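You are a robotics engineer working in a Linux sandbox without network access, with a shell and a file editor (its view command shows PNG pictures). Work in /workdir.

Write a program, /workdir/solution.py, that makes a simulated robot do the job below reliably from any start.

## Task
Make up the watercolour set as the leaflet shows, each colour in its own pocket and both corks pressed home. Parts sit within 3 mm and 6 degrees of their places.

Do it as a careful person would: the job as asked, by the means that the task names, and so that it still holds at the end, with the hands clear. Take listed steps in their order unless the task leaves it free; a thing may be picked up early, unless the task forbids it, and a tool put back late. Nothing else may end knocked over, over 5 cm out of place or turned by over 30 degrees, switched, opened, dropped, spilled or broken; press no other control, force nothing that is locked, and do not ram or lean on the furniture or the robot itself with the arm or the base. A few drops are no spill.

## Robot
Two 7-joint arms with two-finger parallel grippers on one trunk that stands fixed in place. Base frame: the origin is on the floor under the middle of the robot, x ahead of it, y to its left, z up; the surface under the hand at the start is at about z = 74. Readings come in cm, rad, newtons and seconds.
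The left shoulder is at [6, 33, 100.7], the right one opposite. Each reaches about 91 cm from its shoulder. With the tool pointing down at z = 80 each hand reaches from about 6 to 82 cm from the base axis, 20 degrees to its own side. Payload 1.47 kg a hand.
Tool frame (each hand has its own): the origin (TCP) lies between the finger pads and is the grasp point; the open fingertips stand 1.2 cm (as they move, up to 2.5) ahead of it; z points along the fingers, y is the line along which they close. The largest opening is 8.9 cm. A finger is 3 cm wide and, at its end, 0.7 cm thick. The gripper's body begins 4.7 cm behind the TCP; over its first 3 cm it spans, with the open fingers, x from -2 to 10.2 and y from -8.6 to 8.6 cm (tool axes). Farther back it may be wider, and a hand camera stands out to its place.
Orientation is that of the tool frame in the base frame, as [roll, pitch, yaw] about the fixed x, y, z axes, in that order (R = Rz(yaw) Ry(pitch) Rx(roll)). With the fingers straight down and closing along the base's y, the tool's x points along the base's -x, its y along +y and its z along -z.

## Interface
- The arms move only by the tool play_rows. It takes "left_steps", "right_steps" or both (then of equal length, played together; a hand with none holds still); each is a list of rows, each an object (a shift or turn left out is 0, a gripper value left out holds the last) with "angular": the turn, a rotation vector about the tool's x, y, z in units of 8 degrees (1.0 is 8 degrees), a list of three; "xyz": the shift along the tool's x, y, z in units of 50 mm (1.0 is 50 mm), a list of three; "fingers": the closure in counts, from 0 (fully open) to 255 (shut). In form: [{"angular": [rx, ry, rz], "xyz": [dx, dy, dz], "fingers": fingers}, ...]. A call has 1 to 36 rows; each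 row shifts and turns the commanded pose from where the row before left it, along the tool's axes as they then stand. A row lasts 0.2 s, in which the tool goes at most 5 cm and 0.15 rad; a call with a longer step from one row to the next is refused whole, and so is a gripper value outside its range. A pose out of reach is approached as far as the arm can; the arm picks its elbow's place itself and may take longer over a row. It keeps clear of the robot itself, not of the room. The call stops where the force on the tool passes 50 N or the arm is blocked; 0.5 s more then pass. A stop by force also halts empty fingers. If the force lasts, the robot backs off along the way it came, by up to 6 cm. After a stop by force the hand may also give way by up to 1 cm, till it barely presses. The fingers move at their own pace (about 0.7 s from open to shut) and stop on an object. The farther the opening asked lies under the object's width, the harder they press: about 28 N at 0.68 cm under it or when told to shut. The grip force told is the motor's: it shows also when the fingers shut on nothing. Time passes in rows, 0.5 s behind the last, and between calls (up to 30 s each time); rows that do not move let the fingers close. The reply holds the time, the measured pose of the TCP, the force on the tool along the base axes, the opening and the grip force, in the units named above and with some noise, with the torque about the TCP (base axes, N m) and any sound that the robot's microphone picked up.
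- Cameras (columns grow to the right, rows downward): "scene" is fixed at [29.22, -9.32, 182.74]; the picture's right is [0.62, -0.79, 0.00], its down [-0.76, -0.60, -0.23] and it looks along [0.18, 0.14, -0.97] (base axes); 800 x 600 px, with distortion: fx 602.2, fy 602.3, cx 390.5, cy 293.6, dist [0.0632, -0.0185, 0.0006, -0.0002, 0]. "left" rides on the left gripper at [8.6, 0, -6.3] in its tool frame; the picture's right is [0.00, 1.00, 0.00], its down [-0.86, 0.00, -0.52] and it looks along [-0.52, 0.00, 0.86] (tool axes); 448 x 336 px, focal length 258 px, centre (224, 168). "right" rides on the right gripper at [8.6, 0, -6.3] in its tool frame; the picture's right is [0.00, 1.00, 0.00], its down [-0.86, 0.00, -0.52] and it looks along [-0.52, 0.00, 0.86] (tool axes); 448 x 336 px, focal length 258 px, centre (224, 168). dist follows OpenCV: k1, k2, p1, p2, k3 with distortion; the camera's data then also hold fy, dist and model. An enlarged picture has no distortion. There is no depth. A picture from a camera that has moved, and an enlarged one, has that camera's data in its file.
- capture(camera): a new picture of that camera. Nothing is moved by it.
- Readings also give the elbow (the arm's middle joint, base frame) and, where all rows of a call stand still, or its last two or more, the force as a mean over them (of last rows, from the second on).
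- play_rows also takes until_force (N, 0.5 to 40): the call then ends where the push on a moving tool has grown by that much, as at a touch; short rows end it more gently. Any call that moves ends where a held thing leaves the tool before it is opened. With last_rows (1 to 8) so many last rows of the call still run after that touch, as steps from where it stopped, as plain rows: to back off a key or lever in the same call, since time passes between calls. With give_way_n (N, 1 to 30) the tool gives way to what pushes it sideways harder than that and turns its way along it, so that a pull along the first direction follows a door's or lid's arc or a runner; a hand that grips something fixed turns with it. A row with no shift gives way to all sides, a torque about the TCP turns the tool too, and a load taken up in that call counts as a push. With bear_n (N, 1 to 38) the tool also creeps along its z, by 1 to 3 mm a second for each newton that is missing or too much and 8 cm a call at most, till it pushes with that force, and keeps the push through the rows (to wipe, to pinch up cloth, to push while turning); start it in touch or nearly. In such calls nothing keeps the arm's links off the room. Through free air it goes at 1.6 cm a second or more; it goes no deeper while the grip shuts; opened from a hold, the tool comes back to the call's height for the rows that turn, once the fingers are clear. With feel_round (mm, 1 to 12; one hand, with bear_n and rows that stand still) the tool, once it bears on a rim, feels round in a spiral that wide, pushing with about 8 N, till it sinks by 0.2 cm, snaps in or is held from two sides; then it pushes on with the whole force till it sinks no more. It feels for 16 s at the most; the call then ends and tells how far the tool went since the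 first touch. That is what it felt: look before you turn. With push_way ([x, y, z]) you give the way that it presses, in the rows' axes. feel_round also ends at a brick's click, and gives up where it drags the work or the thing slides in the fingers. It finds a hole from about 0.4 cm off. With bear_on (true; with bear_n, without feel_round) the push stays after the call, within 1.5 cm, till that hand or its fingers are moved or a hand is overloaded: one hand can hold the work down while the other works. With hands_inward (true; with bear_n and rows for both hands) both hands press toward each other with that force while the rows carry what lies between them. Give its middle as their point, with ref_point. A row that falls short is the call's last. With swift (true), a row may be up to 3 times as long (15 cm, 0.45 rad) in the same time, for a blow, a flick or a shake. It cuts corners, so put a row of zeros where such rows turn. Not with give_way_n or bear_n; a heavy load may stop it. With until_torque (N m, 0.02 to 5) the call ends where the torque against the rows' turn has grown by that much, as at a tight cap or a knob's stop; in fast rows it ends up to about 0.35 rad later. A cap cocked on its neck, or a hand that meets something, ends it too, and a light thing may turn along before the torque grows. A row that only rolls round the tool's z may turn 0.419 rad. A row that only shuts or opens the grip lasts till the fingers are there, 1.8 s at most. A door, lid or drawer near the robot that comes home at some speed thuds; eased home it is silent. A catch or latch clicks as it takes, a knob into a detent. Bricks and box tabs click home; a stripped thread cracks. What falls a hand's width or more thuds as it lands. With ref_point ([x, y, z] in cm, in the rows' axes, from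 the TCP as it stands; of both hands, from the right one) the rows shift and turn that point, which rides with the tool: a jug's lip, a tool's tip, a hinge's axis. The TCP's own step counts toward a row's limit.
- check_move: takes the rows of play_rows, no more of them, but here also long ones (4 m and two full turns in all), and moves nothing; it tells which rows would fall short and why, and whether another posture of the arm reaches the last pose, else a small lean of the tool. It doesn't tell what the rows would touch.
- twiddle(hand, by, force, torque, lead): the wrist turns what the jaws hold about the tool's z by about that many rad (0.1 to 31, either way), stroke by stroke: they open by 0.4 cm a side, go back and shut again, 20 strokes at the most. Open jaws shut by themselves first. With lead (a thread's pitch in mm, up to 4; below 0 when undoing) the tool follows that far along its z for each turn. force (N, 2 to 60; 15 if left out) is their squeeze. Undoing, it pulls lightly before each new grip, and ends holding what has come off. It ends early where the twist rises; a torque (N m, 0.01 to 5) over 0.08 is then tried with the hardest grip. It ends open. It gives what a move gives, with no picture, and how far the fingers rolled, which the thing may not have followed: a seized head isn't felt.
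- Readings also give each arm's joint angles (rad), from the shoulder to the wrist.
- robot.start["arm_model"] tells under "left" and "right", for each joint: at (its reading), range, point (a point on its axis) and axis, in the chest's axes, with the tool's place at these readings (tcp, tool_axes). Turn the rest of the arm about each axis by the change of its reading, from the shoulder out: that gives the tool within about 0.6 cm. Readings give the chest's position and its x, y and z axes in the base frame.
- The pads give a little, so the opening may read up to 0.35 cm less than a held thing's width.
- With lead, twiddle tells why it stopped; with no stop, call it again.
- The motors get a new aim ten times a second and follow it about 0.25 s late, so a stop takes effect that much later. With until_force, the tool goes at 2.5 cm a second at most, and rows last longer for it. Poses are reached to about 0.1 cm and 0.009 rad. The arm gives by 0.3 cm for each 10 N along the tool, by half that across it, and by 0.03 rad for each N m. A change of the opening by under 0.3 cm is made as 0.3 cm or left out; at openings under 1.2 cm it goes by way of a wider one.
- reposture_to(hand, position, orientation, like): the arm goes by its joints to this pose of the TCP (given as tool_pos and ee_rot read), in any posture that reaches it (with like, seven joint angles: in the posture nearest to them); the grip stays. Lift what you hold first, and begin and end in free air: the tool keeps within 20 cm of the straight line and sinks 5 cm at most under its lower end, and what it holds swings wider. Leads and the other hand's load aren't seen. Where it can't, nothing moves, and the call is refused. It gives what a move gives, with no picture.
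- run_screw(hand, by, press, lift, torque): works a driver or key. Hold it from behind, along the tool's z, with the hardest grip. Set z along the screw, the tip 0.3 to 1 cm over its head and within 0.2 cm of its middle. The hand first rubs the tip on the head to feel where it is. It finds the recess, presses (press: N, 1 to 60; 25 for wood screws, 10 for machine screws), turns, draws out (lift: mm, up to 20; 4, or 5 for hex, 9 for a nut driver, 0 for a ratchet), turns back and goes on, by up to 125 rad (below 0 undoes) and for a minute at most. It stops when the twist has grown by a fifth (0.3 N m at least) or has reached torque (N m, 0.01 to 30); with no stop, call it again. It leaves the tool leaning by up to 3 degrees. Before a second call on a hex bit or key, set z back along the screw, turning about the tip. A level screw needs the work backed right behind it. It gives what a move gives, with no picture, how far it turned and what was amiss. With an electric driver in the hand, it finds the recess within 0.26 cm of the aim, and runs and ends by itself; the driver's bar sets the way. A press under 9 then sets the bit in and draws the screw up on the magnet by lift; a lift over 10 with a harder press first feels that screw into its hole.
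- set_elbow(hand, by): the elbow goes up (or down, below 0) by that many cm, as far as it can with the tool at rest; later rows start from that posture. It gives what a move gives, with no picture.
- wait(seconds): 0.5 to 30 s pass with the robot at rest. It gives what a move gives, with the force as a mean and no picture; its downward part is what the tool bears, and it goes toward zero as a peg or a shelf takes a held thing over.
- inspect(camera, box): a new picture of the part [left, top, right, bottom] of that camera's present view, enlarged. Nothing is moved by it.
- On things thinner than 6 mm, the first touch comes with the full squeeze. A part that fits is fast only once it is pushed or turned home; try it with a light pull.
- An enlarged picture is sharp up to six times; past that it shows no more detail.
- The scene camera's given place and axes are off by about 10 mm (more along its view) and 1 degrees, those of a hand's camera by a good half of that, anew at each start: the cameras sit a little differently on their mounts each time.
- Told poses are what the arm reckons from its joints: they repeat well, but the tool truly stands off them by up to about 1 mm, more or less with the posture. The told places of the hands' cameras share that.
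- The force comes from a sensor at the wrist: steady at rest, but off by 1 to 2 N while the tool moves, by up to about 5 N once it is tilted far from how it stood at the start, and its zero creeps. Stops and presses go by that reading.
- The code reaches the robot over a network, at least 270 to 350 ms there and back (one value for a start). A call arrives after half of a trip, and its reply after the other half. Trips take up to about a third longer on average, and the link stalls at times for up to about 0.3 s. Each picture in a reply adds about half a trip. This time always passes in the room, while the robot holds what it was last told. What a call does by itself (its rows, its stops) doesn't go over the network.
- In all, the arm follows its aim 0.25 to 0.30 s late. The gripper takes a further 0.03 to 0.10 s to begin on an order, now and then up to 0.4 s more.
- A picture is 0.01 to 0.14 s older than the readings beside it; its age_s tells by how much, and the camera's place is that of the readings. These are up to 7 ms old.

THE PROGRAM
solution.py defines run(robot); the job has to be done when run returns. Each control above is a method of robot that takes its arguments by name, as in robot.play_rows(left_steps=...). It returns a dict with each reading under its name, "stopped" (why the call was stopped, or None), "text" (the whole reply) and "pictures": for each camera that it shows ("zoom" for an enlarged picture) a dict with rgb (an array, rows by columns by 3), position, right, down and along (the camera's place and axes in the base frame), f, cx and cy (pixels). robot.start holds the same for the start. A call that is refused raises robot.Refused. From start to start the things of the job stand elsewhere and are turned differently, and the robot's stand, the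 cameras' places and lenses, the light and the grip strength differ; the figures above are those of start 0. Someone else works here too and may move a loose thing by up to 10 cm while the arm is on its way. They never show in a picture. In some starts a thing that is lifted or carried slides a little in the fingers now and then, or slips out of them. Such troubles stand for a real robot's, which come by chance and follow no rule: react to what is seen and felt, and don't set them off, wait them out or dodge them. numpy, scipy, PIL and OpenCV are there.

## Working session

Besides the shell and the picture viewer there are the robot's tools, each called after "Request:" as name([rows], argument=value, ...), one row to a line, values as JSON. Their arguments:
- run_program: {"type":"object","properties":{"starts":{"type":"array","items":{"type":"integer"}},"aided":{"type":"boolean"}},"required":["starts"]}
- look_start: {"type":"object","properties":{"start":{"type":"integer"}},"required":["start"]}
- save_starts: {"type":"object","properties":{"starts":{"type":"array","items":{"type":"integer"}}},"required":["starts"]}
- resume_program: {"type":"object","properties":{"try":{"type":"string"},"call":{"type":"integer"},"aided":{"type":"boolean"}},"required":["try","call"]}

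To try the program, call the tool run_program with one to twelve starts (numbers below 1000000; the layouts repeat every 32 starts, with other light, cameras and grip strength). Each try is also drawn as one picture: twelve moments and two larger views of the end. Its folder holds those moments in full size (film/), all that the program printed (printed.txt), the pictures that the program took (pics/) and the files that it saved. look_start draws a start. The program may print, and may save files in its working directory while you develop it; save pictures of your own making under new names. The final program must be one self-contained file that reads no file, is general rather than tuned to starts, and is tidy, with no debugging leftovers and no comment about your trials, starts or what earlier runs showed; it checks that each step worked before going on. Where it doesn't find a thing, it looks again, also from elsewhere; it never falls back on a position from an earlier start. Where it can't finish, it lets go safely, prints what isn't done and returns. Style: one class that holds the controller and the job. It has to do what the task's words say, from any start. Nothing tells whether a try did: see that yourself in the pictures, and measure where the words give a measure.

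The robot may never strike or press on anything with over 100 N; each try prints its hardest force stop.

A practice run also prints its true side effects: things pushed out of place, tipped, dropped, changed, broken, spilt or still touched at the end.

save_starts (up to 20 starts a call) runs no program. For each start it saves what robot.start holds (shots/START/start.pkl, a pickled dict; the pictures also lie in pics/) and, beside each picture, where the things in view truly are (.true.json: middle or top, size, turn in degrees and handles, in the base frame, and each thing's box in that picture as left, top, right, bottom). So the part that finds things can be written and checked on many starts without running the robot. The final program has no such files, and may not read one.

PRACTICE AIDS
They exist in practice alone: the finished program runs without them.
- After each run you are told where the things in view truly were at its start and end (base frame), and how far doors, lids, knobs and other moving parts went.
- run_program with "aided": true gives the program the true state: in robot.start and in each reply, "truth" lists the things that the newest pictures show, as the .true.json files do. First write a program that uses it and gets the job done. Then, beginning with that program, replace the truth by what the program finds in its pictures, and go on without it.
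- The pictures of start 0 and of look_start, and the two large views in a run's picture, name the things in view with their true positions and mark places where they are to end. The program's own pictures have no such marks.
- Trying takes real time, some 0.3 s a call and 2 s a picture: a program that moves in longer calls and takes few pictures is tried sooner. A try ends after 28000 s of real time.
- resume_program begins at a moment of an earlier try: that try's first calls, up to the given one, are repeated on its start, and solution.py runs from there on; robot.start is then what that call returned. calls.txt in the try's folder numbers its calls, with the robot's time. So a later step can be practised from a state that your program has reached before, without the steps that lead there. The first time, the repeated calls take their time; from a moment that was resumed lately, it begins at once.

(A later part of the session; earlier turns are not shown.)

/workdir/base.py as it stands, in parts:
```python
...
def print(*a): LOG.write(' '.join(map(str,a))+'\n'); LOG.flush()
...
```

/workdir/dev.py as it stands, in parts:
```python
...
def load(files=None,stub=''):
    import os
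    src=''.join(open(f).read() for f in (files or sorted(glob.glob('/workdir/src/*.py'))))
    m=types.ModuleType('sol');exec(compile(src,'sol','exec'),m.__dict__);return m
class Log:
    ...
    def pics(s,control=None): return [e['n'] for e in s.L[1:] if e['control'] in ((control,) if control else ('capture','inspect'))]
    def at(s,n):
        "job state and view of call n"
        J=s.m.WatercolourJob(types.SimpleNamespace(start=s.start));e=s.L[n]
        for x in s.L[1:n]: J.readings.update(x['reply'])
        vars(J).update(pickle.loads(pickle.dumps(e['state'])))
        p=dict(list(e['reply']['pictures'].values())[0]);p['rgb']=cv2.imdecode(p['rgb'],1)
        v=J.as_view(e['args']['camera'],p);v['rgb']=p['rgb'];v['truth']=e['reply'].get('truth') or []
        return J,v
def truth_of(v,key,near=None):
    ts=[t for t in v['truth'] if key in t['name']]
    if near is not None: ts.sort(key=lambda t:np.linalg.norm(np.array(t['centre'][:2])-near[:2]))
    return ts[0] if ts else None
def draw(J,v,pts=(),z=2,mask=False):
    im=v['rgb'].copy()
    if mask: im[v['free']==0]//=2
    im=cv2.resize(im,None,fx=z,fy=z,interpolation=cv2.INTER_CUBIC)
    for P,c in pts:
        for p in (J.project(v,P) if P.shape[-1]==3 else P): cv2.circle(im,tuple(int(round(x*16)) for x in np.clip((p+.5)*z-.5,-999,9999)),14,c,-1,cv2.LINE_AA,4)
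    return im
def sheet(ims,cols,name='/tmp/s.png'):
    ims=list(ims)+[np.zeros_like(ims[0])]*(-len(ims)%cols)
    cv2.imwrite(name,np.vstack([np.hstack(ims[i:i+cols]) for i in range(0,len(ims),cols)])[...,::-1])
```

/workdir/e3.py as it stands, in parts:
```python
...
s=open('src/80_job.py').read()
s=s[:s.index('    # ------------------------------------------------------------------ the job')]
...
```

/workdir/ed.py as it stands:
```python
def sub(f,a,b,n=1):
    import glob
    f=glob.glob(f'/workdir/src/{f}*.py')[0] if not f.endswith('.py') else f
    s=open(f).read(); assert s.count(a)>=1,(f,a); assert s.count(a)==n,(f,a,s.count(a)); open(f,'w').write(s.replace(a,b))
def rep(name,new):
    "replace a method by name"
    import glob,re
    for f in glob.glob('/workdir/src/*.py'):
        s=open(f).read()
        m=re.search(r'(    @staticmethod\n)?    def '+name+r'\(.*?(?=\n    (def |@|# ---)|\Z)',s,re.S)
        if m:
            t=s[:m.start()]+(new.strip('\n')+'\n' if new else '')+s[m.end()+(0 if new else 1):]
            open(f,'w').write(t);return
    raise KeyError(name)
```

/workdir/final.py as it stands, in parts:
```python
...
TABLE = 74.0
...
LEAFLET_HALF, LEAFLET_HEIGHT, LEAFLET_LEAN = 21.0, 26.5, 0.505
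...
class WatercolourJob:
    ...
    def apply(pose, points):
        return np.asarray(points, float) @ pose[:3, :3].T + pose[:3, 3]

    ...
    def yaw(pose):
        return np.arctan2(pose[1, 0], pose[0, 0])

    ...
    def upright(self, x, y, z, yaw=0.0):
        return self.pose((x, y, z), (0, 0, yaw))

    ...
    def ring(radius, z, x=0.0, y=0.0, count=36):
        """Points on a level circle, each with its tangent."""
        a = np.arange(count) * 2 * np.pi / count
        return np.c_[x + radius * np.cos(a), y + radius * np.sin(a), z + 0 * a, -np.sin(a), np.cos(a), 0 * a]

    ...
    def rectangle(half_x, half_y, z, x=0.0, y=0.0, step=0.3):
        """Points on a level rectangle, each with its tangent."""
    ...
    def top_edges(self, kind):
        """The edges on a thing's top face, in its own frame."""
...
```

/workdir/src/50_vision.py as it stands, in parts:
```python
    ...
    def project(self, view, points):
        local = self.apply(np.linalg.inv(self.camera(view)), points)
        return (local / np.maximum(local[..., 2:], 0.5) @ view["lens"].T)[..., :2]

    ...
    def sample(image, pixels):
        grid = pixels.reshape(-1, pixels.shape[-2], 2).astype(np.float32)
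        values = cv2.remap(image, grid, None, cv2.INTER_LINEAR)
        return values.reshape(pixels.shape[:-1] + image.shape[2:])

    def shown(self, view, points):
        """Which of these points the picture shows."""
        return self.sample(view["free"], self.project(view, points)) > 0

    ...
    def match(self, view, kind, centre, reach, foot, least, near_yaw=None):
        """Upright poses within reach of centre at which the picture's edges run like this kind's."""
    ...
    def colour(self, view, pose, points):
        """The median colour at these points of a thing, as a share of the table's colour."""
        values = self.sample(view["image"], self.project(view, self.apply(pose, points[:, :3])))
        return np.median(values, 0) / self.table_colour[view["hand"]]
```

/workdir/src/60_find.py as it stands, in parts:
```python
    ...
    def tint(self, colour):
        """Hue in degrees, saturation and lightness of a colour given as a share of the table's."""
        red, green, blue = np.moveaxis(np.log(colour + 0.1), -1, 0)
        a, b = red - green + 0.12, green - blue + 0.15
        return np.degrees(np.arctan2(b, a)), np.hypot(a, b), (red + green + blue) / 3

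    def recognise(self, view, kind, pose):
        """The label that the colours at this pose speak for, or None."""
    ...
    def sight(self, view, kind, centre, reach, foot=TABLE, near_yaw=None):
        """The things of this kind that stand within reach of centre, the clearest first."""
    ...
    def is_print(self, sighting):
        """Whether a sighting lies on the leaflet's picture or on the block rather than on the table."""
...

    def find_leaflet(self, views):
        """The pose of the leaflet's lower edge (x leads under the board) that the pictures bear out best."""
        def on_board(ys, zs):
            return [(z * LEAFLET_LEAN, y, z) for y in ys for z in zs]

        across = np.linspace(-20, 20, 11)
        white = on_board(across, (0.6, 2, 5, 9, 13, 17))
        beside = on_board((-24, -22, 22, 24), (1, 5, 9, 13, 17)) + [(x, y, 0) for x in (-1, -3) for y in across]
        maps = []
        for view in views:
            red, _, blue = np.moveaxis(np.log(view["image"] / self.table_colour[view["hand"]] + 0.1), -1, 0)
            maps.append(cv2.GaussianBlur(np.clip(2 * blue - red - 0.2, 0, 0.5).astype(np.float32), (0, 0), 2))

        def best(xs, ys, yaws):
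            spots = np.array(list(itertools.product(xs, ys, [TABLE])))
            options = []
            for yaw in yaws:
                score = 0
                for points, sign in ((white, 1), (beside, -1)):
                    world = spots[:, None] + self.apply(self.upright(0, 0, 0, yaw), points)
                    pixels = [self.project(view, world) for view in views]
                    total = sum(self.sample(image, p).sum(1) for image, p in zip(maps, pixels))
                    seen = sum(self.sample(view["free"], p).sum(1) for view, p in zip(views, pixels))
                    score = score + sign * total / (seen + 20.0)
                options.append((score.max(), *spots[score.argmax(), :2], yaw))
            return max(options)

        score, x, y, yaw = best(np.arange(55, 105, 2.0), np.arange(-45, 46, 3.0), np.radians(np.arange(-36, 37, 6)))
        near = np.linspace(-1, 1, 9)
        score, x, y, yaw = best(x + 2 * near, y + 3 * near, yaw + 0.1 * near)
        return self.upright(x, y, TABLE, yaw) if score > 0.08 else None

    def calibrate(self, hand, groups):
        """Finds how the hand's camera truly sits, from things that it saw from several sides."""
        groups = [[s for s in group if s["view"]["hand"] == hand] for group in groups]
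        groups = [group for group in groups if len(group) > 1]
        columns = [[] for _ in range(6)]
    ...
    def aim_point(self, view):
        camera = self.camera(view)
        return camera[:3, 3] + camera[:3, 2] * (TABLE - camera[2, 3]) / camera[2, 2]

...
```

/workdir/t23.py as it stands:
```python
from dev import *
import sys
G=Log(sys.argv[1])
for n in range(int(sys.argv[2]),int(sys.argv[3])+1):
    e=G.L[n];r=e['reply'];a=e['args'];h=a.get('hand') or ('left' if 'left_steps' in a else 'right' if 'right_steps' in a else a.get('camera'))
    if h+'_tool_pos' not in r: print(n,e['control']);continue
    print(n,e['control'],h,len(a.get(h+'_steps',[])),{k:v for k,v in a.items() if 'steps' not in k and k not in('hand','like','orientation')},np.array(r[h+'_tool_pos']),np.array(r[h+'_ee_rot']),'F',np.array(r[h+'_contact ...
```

```bash
cd /workdir && sed -n 3,26p runs/012_start11/out.txt | cut -c1-170 | grep -E "block|leaflet|left|right|grey|plan"; sed -n 3,26p runs/012_start21/out.txt | cut -c1-170 | grep -E "block|leaflet|left|right|yellow|orange"; cat > t26.py <<'E'
from dev import *
m=load();ims=[]
G=Log('012_start21',m)
for n,name in ((50,'yellow pan'),(70,'orange pan')):
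    while G.L[n]['control']!='capture': n+=1
    J,v=G.at(n);t=truth_of(v,name.split()[0]);P=J.loose.get(name);print(J.table_colour)
    print(n,t and t['centre'],P[:3,3],np.degrees(J.stance[v['hand']][3:]))
    for sc,pose in J.match(v,'pan',P[:2,3],3,74,.3):
        zones=[J.ring(.6,1.8),J.rectangle(1.21,1.71,1.8)]
        print('  ',sc,pose[:3,3],J.recognise(v,'pan',pose),[np.array(J.tint(J.colour(v,pose,z))) for z in zones])
    print([(s['label'],s['merit'],J.is_print(s)) for s in J.sight(v,'pan',P[:2,3],9)])
    ims.append(draw(J,v,[(J.apply(P,J.top_edges('pan')[:,:3]),(0,255,0))],1))
G=Log('012_start11',m);J,_=G.at(48 if G.L[48]['control']=='capture' else G.pics()[18])
L=np.array([(z*m.LEAFLET_LEAN,y,z) for y in np.arange(-21,21.1,1) for z in (0,26.5)]+[(z*m.LEAFLET_LEAN,y,z) for y in (-21,21) for z in np.arange(0,26)])
for n in np.array(G.pics())[[1,2,5,6]]:
    _,v=G.at(n);ims.append(draw(J,v,[(J.apply(J.leaflet,L),(0,255,0))],1))
sheet(ims,3)
E
python3 t26.py
```

```text
[34 81s]   get_ready right (-1.83 0.47 1.82 1.75 -0.46 1.52 0.04)
[44 100s] block <67.63 -6.63 74.00 y-93.8 t0.0> T[67.7, -6.5, 76.1] y-94.0 t0 z[74.0, 78.2]
[44 100s] leaflet <53.50 -25.50 74.00 y31.7 t0.0> T[91.5, 13.5, 87.3] y-93.0 t0 z[74.0, 100.5]
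[44 100s] left [-0.36  0.1   0.76] [-0.77  0.21  0.75] [155.01 133.53  98.87]
[44 100s] right [-0.79  0.05  0.1 ] [ 0.34 -0.31  0.36] [148.54 118.44  78.38]
[44 100s] grey jar None T[55.0, -6.3, 76.0] y-16.0 t0 z[74.0, 78.0]
[44 100s] plan yellow pan None
[44 100s] plan orange pan {cost:4.37 hand:left grasp:{turn:0.00 tilt:0.21 height:0.95 ahead:0.42 width:3.60} play:1.40 heading:1.10 put_heading:-1.64 goal:None}
[34 81s]   get_ready right (-1.84 0.47 1.82 1.75 -0.46 1.52 0.04)
[44 99s] block <68.67 -10.88 74.00 y-87.2 t0.0> T[68.6, -10.9, 76.1] y-87.0 t0 z[74.0, 78.2]
[44 99s] leaflet <98.50 -15.00 74.00 y3.1 t0.0> T[98.2, -10.5, 87.3] y-87.0 t0 z[74.0, 100.5]
[44 99s] left [-0.16 -0.31  1.55] [ 0.06  0.02 -0.18] [165.06 141.93 114.21]
[44 99s] right [-0.15  0.22 -0.52] [-0.95  0.84 -0.5 ] [182.48 142.98  98.77]
[44 99s] yellow pan <54.90 -5.08 74.00 y58.0 t0.0> T[54.9, -5.1, 74.9] y-122.0 t0 z[74.0, 75.8]
[44 99s] orange pan <78.65 21.37 74.00 y116.5 t0.0> T[78.5, 21.3, 74.9] y-63.0 t0 z[74.0, 75.8]
[44 99s] plan yellow pan {cost:0.61 hand:left grasp:{turn:1.57 tilt:0.21 height:0.95 ahead:0.42 width:2.60} play:1.40 heading:-0.56 put_heading:0.05 goal:None}
{'left': array([165.06, 141.93, 114.21], dtype=float32), 'right': array([182.48, 142.98,  98.77], dtype=float32)}
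50 [53.3, 1.3, 74.9] [53.46  1.21 74.  ] [-34.28  12.  ]
   0.9019399881362915 [53.46  1.21 74.  ] None [array([84.8 ,  2.37, -0.55], dtype=float32), array([64.37,  0.19,  0.29], dtype=float32)]
   0.3826090693473816 [54.51  3.16 74.  ] None [array([59.3 ,  0.26, -0.59], dtype=float32), array([65.47,  0.37, -0.33], dtype=float32)]
   0.3380889892578125 [52.71 -1.04 74.  ] None [array([54.52,  0.21,  0.  ], dtype=float32), array([50.58,  0.22,  0.18], dtype=float32)]
[]
{'left': array([165.06, 141.93, 114.21], dtype=float32), 'right': array([182.48, 142.98,  98.77], dtype=float32)}
70 [78.5, 21.3, 74.9] [78.65 21.37 74.  ] [26.47 18.  ]
   0.9233808517456055 [78.65 21.22 74.  ] None [array([60.7 ,  1.45, -0.64], dtype=float32), array([39.39,  0.09,  0.31], dtype=float32)]
   0.4074944257736206 [79.25 24.22 74.  ] None [array([53.28,  0.28, -0.44], dtype=float32), array([48.47,  0.3 , -0.37], dtype=float32)]
   0.34146618843078613 [76.85 23.47 74.  ] None [array([53.49,  0.16, -0.19], dtype=float32), array([38.6 ,  0.25, -0.29], dtype=float32)]
[]
```

View /tmp/s.png

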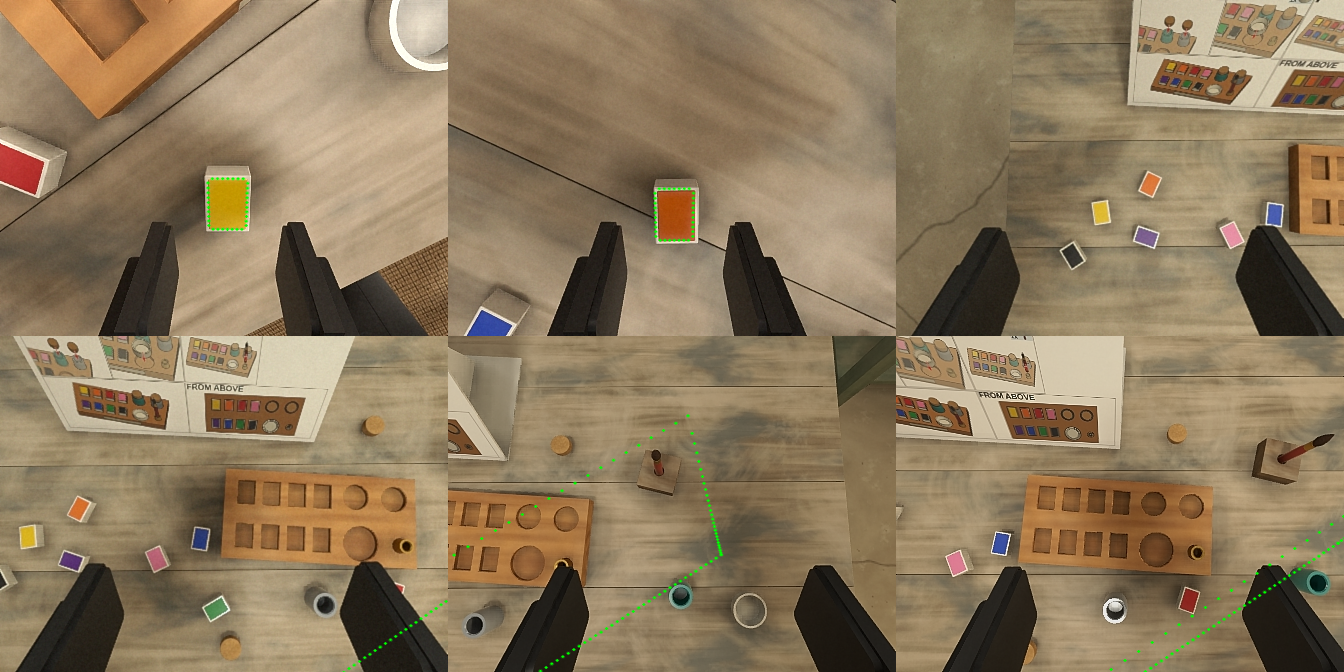

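```bash
cd /workdir && cat > t27.py <<'E'
from dev import *
import os,sys
m=load();ims=[]
runs=[r for r in sorted(os.listdir('runs')) if r>'009' and os.path.exists(f'runs/{r}/log.pkl')]
seen=set()
for run in runs:
    k=run.split('_')[1]
    if k in seen and len(sys.argv)<2: continue
    seen.add(k)
    G=Log(run,m);ns=G.pics()[:8];J,_=G.at(G.pics()[8]);V=[G.at(n)[1] for n in ns]
    ts=[t for v in V for t in v['truth'] if 'leaflet' in t['name']]
    if not ts: continue
    t=ts[0];a=np.radians(t['yaw']+90);T=J.upright(*(np.array(t['centre'][:2])-9.8*np.array([np.cos(a),np.sin(a)])),74,a)
    t0=time.time();L=J.find_leaflet([v for v in V if J.aim_point(v)[0]>60])
    if L is None: print(run,None);continue
    d=np.linalg.inv(T)@L;print(run,T[:2,3],d[:2,3],'%.1f'%np.degrees(J.yaw(d)),'%.1fs'%(time.time()-t0),getattr(J,'dbg',''))
    if abs(d[:2,3]).max()>2.5:
        for v in V:
            if J.aim_point(v)[0]>60:
                red, _, blue = np.moveaxis(np.log(v["image"] / J.table_colour[v["hand"]] + 0.1), -1, 0)
                g=(np.clip(2 * blue - red - 0.2, 0, 0.5)*500).astype(np.uint8)
                ims.append(cv2.resize(np.vstack([v['rgb'],np.dstack([g]*3)]),None,fx=.6,fy=.6))
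if ims: sheet(ims[:12],4)
E
python3 t27.py
```

```text
009_start0 [77.9   6.26] [0.04 0.5 ] 0.6 0.3s 
010_start1 [84.04 23.05] [ 0.08 -1.3 ] 1.9 0.3s 
010_start17 [76.7  12.06] [-0.18 -0.09] 0.6 0.3s 
010_start2 [78.54 12.15] [-0.02 -0.16] -1.0 0.2s 
010_start3 [79.1  19.07] [-0.1  -0.32] -0.4 0.2s 
011_start18 [88.07 12.69] [7.95 0.28] -0.4 0.2s 
011_start4 [84.91  5.34] [0.07 0.66] 0.6 0.2s 
011_start5 [ 75.32 -10.92] [ 5.95 -3.68] 1.1 0.2s 
011_start8 [80.51 20.34] [ 7.05 -1.35] 2.0 0.3s 
012_start11 [81.71 14.01] [-26.11 -40.94] 34.7 0.3s 
012_start21 [ 88.41 -11.01] [ 9.86 -4.51] 0.1 0.2s 
012_start9 [79.52  6.42] [ 7.43 -0.94] 2.0 0.3s 
```

View /tmp/s.png

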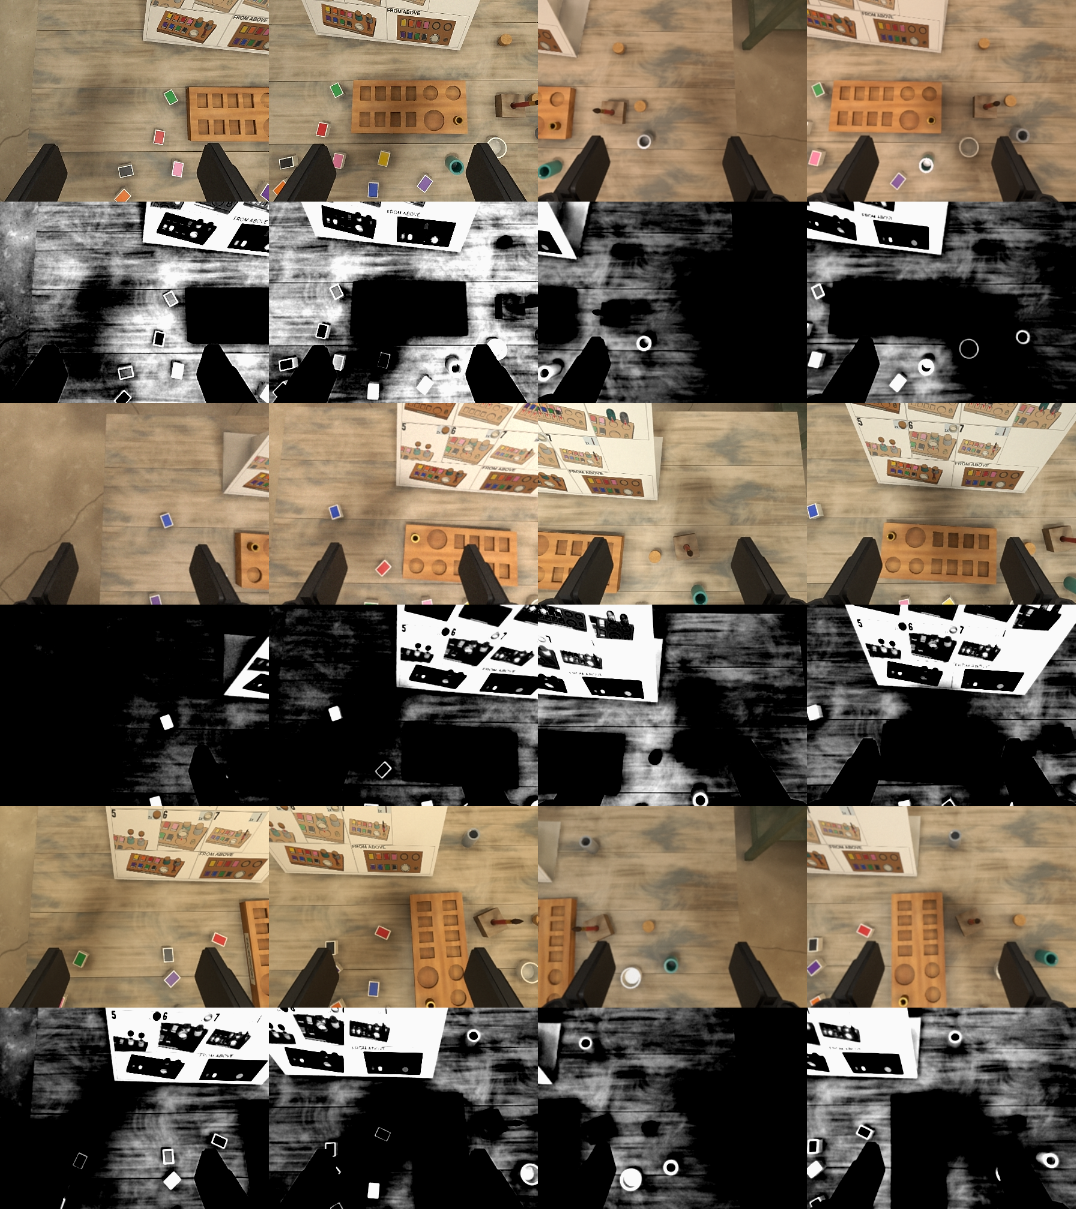

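```bash
cd /workdir && cat > t28.py <<'E'
from dev import *
import os,sys
m=load();ims=[]
runs=[r for r in sorted(os.listdir('runs')) if r>'009' and os.path.exists(f'runs/{r}/log.pkl')]
seen=set()
for run in runs:
    k=run.split('_')[1]
    if k in seen: continue
    seen.add(k)
    G=Log(run,m);ns=G.pics()[:8]
    if len(G.pics())<19: continue
    J,_=G.at(G.pics()[18]);V=[G.at(n)[1] for n in ns]
    ts=[t for v in V for t in v['truth'] if 'leaflet' in t['name']]
    t=ts[0];a=np.radians(t['yaw']+90);T=J.upright(*(np.array(t['centre'][:2])-9.8*np.array([np.cos(a),np.sin(a)])),74,a)
    y,z=np.meshgrid(np.arange(24,-24,-.1),np.arange(27,-3,-.1));W=J.apply(T,np.dstack([z*m.LEAFLET_LEAN,y,z]))
    v=max(V,key=lambda v:J.shown(v,W).sum());im=J.sample(v['image'],J.project(v,W)).astype(np.uint8).copy()
    for zz in range(0,27,5): im[270-10*zz,::6]=(0,255,0)
    for yy in range(-20,21,5): im[::6,240-10*yy]=(0,255,0)
    ims.append(im)
sheet(ims[:12],3)
E
python3 t28.py
```

```text
(no output)
```

View /tmp/s.png

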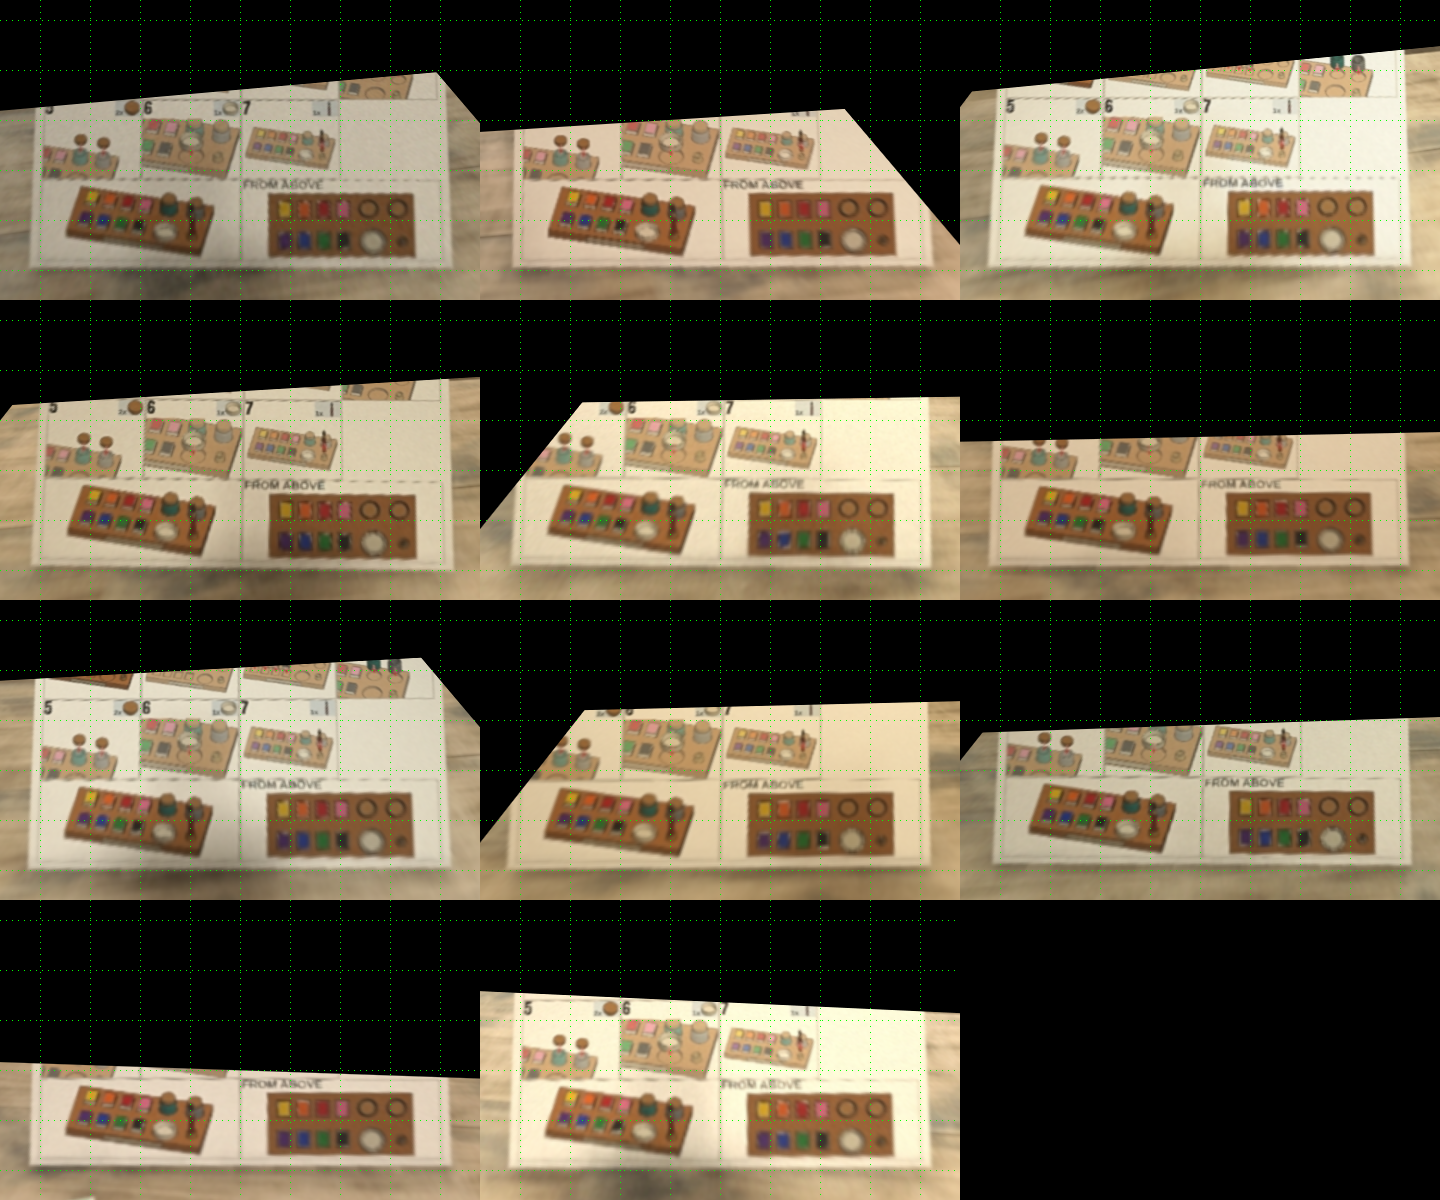

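```bash
cd /workdir && cat > e5.py <<'E'
from ed import *
rep('find_leaflet','''
    def find_leaflet(self, views):
        """The pose of the leaflet's lower edge (x leads under the board) that the pictures bear out best."""
        def on_board(ys, zs, shade):
            return [(z * LEAFLET_LEAN, y, z, shade) for y in ys for z in zs]

        across = np.linspace(-19, 19, 11)
        pattern = np.array(
            on_board(across, (0.9,), 1) + on_board((-19.3, -1, 1, 19.3), (2.5, 4.5, 6.5, 8.5), 1)
            + on_board((-18, -15, -12), (10, 13), 1) + on_board((-16, -13, -10, -7, -4), (2.5, 4.5, 6.5), -1.5)
            + on_board((5, 8, 11, 14), (3.5, 5, 6.5), -1.5) + on_board((-22.5, 22.5), (1, 4, 7, 10), -0.2)
            + [(x, y, 0, -0.2) for x in (-1, -3) for y in across])
        blues = [cv2.GaussianBlur(np.log(view["image"][..., 2] + 15), (0, 0), 2.5) for view in views]

        def best(xs, ys, yaws):
            spots = np.array(list(itertools.product(xs, ys, [TABLE])), np.float32)
            options = []
            for yaw in yaws:
                world, score = spots[:, None] + self.apply(self.upright(0, 0, 0, yaw), pattern[:, :3]), 0
                for view, blue in zip(views, blues):
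                    pixels = self.project(view, world)
                    seen = self.sample(view["free"], pixels)
                    count = seen.sum(1, keepdims=True) + 1e-6
                    a, b = (seen * (v - (seen * v).sum(1, keepdims=True) / count)
                            for v in (self.sample(blue, pixels), pattern[:, 3]))
                    fit = (a * b).sum(1) / np.sqrt(((a * a).sum(1) + 0.5) * ((b * b).sum(1) + 0.5))
                    score = score + fit ** 3 * count[:, 0] / len(pattern)
                options.append((score.max(), *spots[score.argmax(), :2], yaw))
            return max(options)

        score, x, y, yaw = best(np.arange(60, 105, 1.0), np.arange(-40, 41, 2.0), np.radians(np.arange(-24, 25, 4)))
        near = np.linspace(-1, 1, 9)
        score, x, y, yaw = best(x + near, y + 2 * near, yaw + 0.07 * near)
        self.dbg = score
        return self.upright(x, y, TABLE, yaw) if score > 0.25 else None
''')
E
python3 e5.py; python3 t27.py; python3 - <<'E'
import json,glob,numpy as np
for k in range(32):
    for f in glob.glob(f'/workdir/shots/{k}/pics/*scene*.true.json'):
        d=json.load(open(f));d=d if isinstance(d,list) else d.get('things',d)
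        for t in d:
            if 'leaflet' in t['name']: print(k,t['centre'][:2],t['yaw'],end='; ')
E
```

```text
009_start0 [77.9   6.26] [-0.18  0.21] -1.0 0.6s 1.8460493223272862
010_start1 [84.04 23.05] [-0.28 -0.08] 0.0 0.8s 2.085487243729286
010_start17 [76.7  12.06] [-0.5   0.37] -0.0 0.7s 1.8264596011828353
010_start2 [78.54 12.15] [-0.02 -0.16] -1.0 0.7s 1.7864808809021142
010_start3 [79.1  19.07] [-0.12  0.93] -1.0 1.0s 1.81198628703146
011_start18 [88.07 12.69] [-0.17  0.79] 0.0 0.6s 2.0751105594506973
011_start4 [84.91  5.34] [-0.2   1.15] 0.0 0.6s 2.405464439389862
011_start5 [ 75.32 -10.92] [-0.39  0.89] 0.0 0.6s 1.6698331770386874
011_start8 [80.51 20.34] [-0.49 -0.36] 0.0 0.5s 1.9706391506236867
012_start11 [81.71 14.01] [0.76 0.53] -1.0 0.6s 1.8236706350424108
012_start21 [ 88.41 -11.01] [ 0.59 -0.02] -1.0 0.5s 2.0972717647572305
012_start9 [79.52  6.42] [-0.27  0.1 ] -1.0 0.5s 2.1160826539912243
14 [83.5, 3.0] -82.0; 22 [81.9, 0.3] -91.0; 
```

```bash
cd /workdir && python3 - <<'E'
from ed import *
sub('60','''        self.dbg = score
        return self.upright(x, y, TABLE, yaw) if score > 0.25 else None''','''        return self.upright(x, y, TABLE, yaw) if score > 0.6 else None''')
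E
cat > t29.py <<'E'
from dev import *
m=load();ims=[]
for run,n0,key in (('012_start8',148,'green'),('012_start9',184,'teal')):
    G=Log(run,m)
    for n in [n for n in G.pics() if n>n0][:3]:
        J,v=G.at(n);t=truth_of(v,key);ims.append(draw(J,v,[],1));print(t)
sheet(ims,3)
E
python3 t29.py | cut -c1-400; python3 t23.py 012_start9 181 185 | cut -c1-200;  python3 t23.py 012_start8 145 149 | cut -c1-200; python3 t23.py 012_start21 193 197 | cut -c1-200
```

```text
{'name': 'green paint pan', 'centre': [58.4, 41.7, 74.9], 'size': [2.6, 3.6, 1.8], 'yaw': 106.0, 'tilt': 180, 'foot_top_z': [74.0, 75.9]}
{'name': 'green paint pan', 'centre': [58.4, 41.7, 74.9], 'size': [2.6, 3.6, 1.8], 'yaw': 106.0, 'tilt': 180, 'foot_top_z': [74.0, 75.9]}
{'name': 'green paint pan', 'centre': [58.4, 41.7, 74.9], 'size': [2.6, 3.6, 1.8], 'yaw': 106.0, 'tilt': 180, 'foot_top_z': [74.0, 75.9]}
{'name': 'teal water jar', 'centre': [57.0, -37.6, 75.9], 'size': [3.8, 3.8, 4.0], 'yaw': 173.0, 'tilt': 90, 'foot_top_z': [73.3, 78.5]}
{'name': 'teal water jar', 'centre': [57.0, -37.6, 75.9], 'size': [3.8, 3.8, 4.0], 'yaw': 173.0, 'tilt': 90, 'foot_top_z': [73.3, 78.5]}
{'name': 'teal water jar', 'centre': [57.0, -37.6, 75.9], 'size': [3.8, 3.8, 4.0], 'yaw': 173.0, 'tilt': 90, 'foot_top_z': [73.3, 78.5]}
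181 play_rows right 9 {'until_force': 5} [ 56.3  -38.59  78.09] [-3.14 -0.1  -0.11] F [0.  0.1 0.1] op 5.19 q [-1.06  0.63  0.97  2.14 -0.84  0.68  0.58] 
182 play_rows right 1 {} [ 56.29 -38.6   78.11] [-3.14 -0.1  -0.11] F [0.1 0.  0.2] op 3.75 q [-1.06  0.62  0.97  2.14 -0.84  0.68  0.58] 
183 play_rows right 3 {} [ 56.19 -38.56  81.09] [ 3.14 -0.1  -0.11] F [-0.3 -0.3 -0.5] op 3.75 q [-1.13  0.58  1.06  2.15 -0.77  0.74  0.53] 
184 play_rows right 18 {} [ 58.27 -26.84  83.06] [-3.14 -0.1   0.14] F [0.  0.  0.2] op 3.0 q [-0.9   0.62  1.1   2.05 -0.78  0.83  0.5 ] stopped in row 6 (right hand): the held thing left the tool; t
185 play_rows right 11 {} [ 58.   -27.37  83.28] [-3.14 -0.32  0.91] F [-0.1  0.3  0.4] op 5.19 q [-1.18  0.81  1.28  2.15 -0.87  0.68 -0.31] 
145 play_rows left 9 {'until_force': 5} [59.56 49.9  77.5 ] [ 3.14 -0.    1.13] F [0.1 0.1 0. ] op 5.0 q [-0.94  0.72  0.72  1.83 -0.62  0.84  1.23] 
146 play_rows left 1 {} [59.55 49.92 77.52] [ 3.14 -0.    1.13] F [0.3 0.  0.1] op 3.6 q [-0.94  0.71  0.72  1.83 -0.62  0.84  1.23] 
147 play_rows left 3 {} [59.51 49.94 80.47] [ 3.14 -0.    1.13] F [-0.1  0.3 -0.8] op 3.6 q [-0.96  0.66  0.76  1.82 -0.57  0.89  1.19] 
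148 play_rows left 19 {} [60.18 42.17 82.53] [-3.14  0.    0.96] F [-0.1  0.5 -1.1] op 2.8 q [-0.89  0.61  0.83  1.86 -0.56  0.93  1.17] stopped in row 4 (left hand): the held thing left the tool; the
149 play_rows left 3 {} [60.12 42.16 82.43] [-3.14  0.    0.96] F [-0.3  0.3 -0.3] op 5.0 q [-0.9   0.61  0.83  1.86 -0.56  0.93  1.17] 
193 play_rows right 9 {'until_force': 5} [48.57 27.81 77.54] [ 3.14 -0.21  1.1 ] F [ 0.3 -0.2  0.1] op 4.99 q [-1.92 -1.13  2.62  1.    0.62  0.93 -0.4 ] 
194 play_rows right 1 {} [48.58 27.82 77.59] [ 3.14 -0.21  1.1 ] F [ 0.2 -0.2  0.1] op 3.6 q [-1.92 -1.13  2.62  1.    0.62  0.93 -0.4 ] 
195 play_rows right 3 {} [48.59 27.82 80.6 ] [ 3.14 -0.21  1.1 ] F [ 0.4 -0.2 -0.4] op 3.6 q [-1.93 -1.08  2.63  1.    0.57  0.97 -0.38] 
196 play_rows right 17 {} [57.75  6.23 82.55] [-3.14 -0.21  1.39] F [ 0.   0.2 -0.1] op 2.81 q [-2.16 -0.72  2.67  1.56  0.61  0.86 -1.15] stopped in row 10 (right hand): the held thing left the tool;
197 play_rows right 3 {} [57.76  6.29 82.51] [-3.14 -0.1   1.38] F [ 0.4 -0.2 -0.2] op 4.99 q [-2.13 -0.78  2.62  1.45  0.53  0.97 -1.05] 
```

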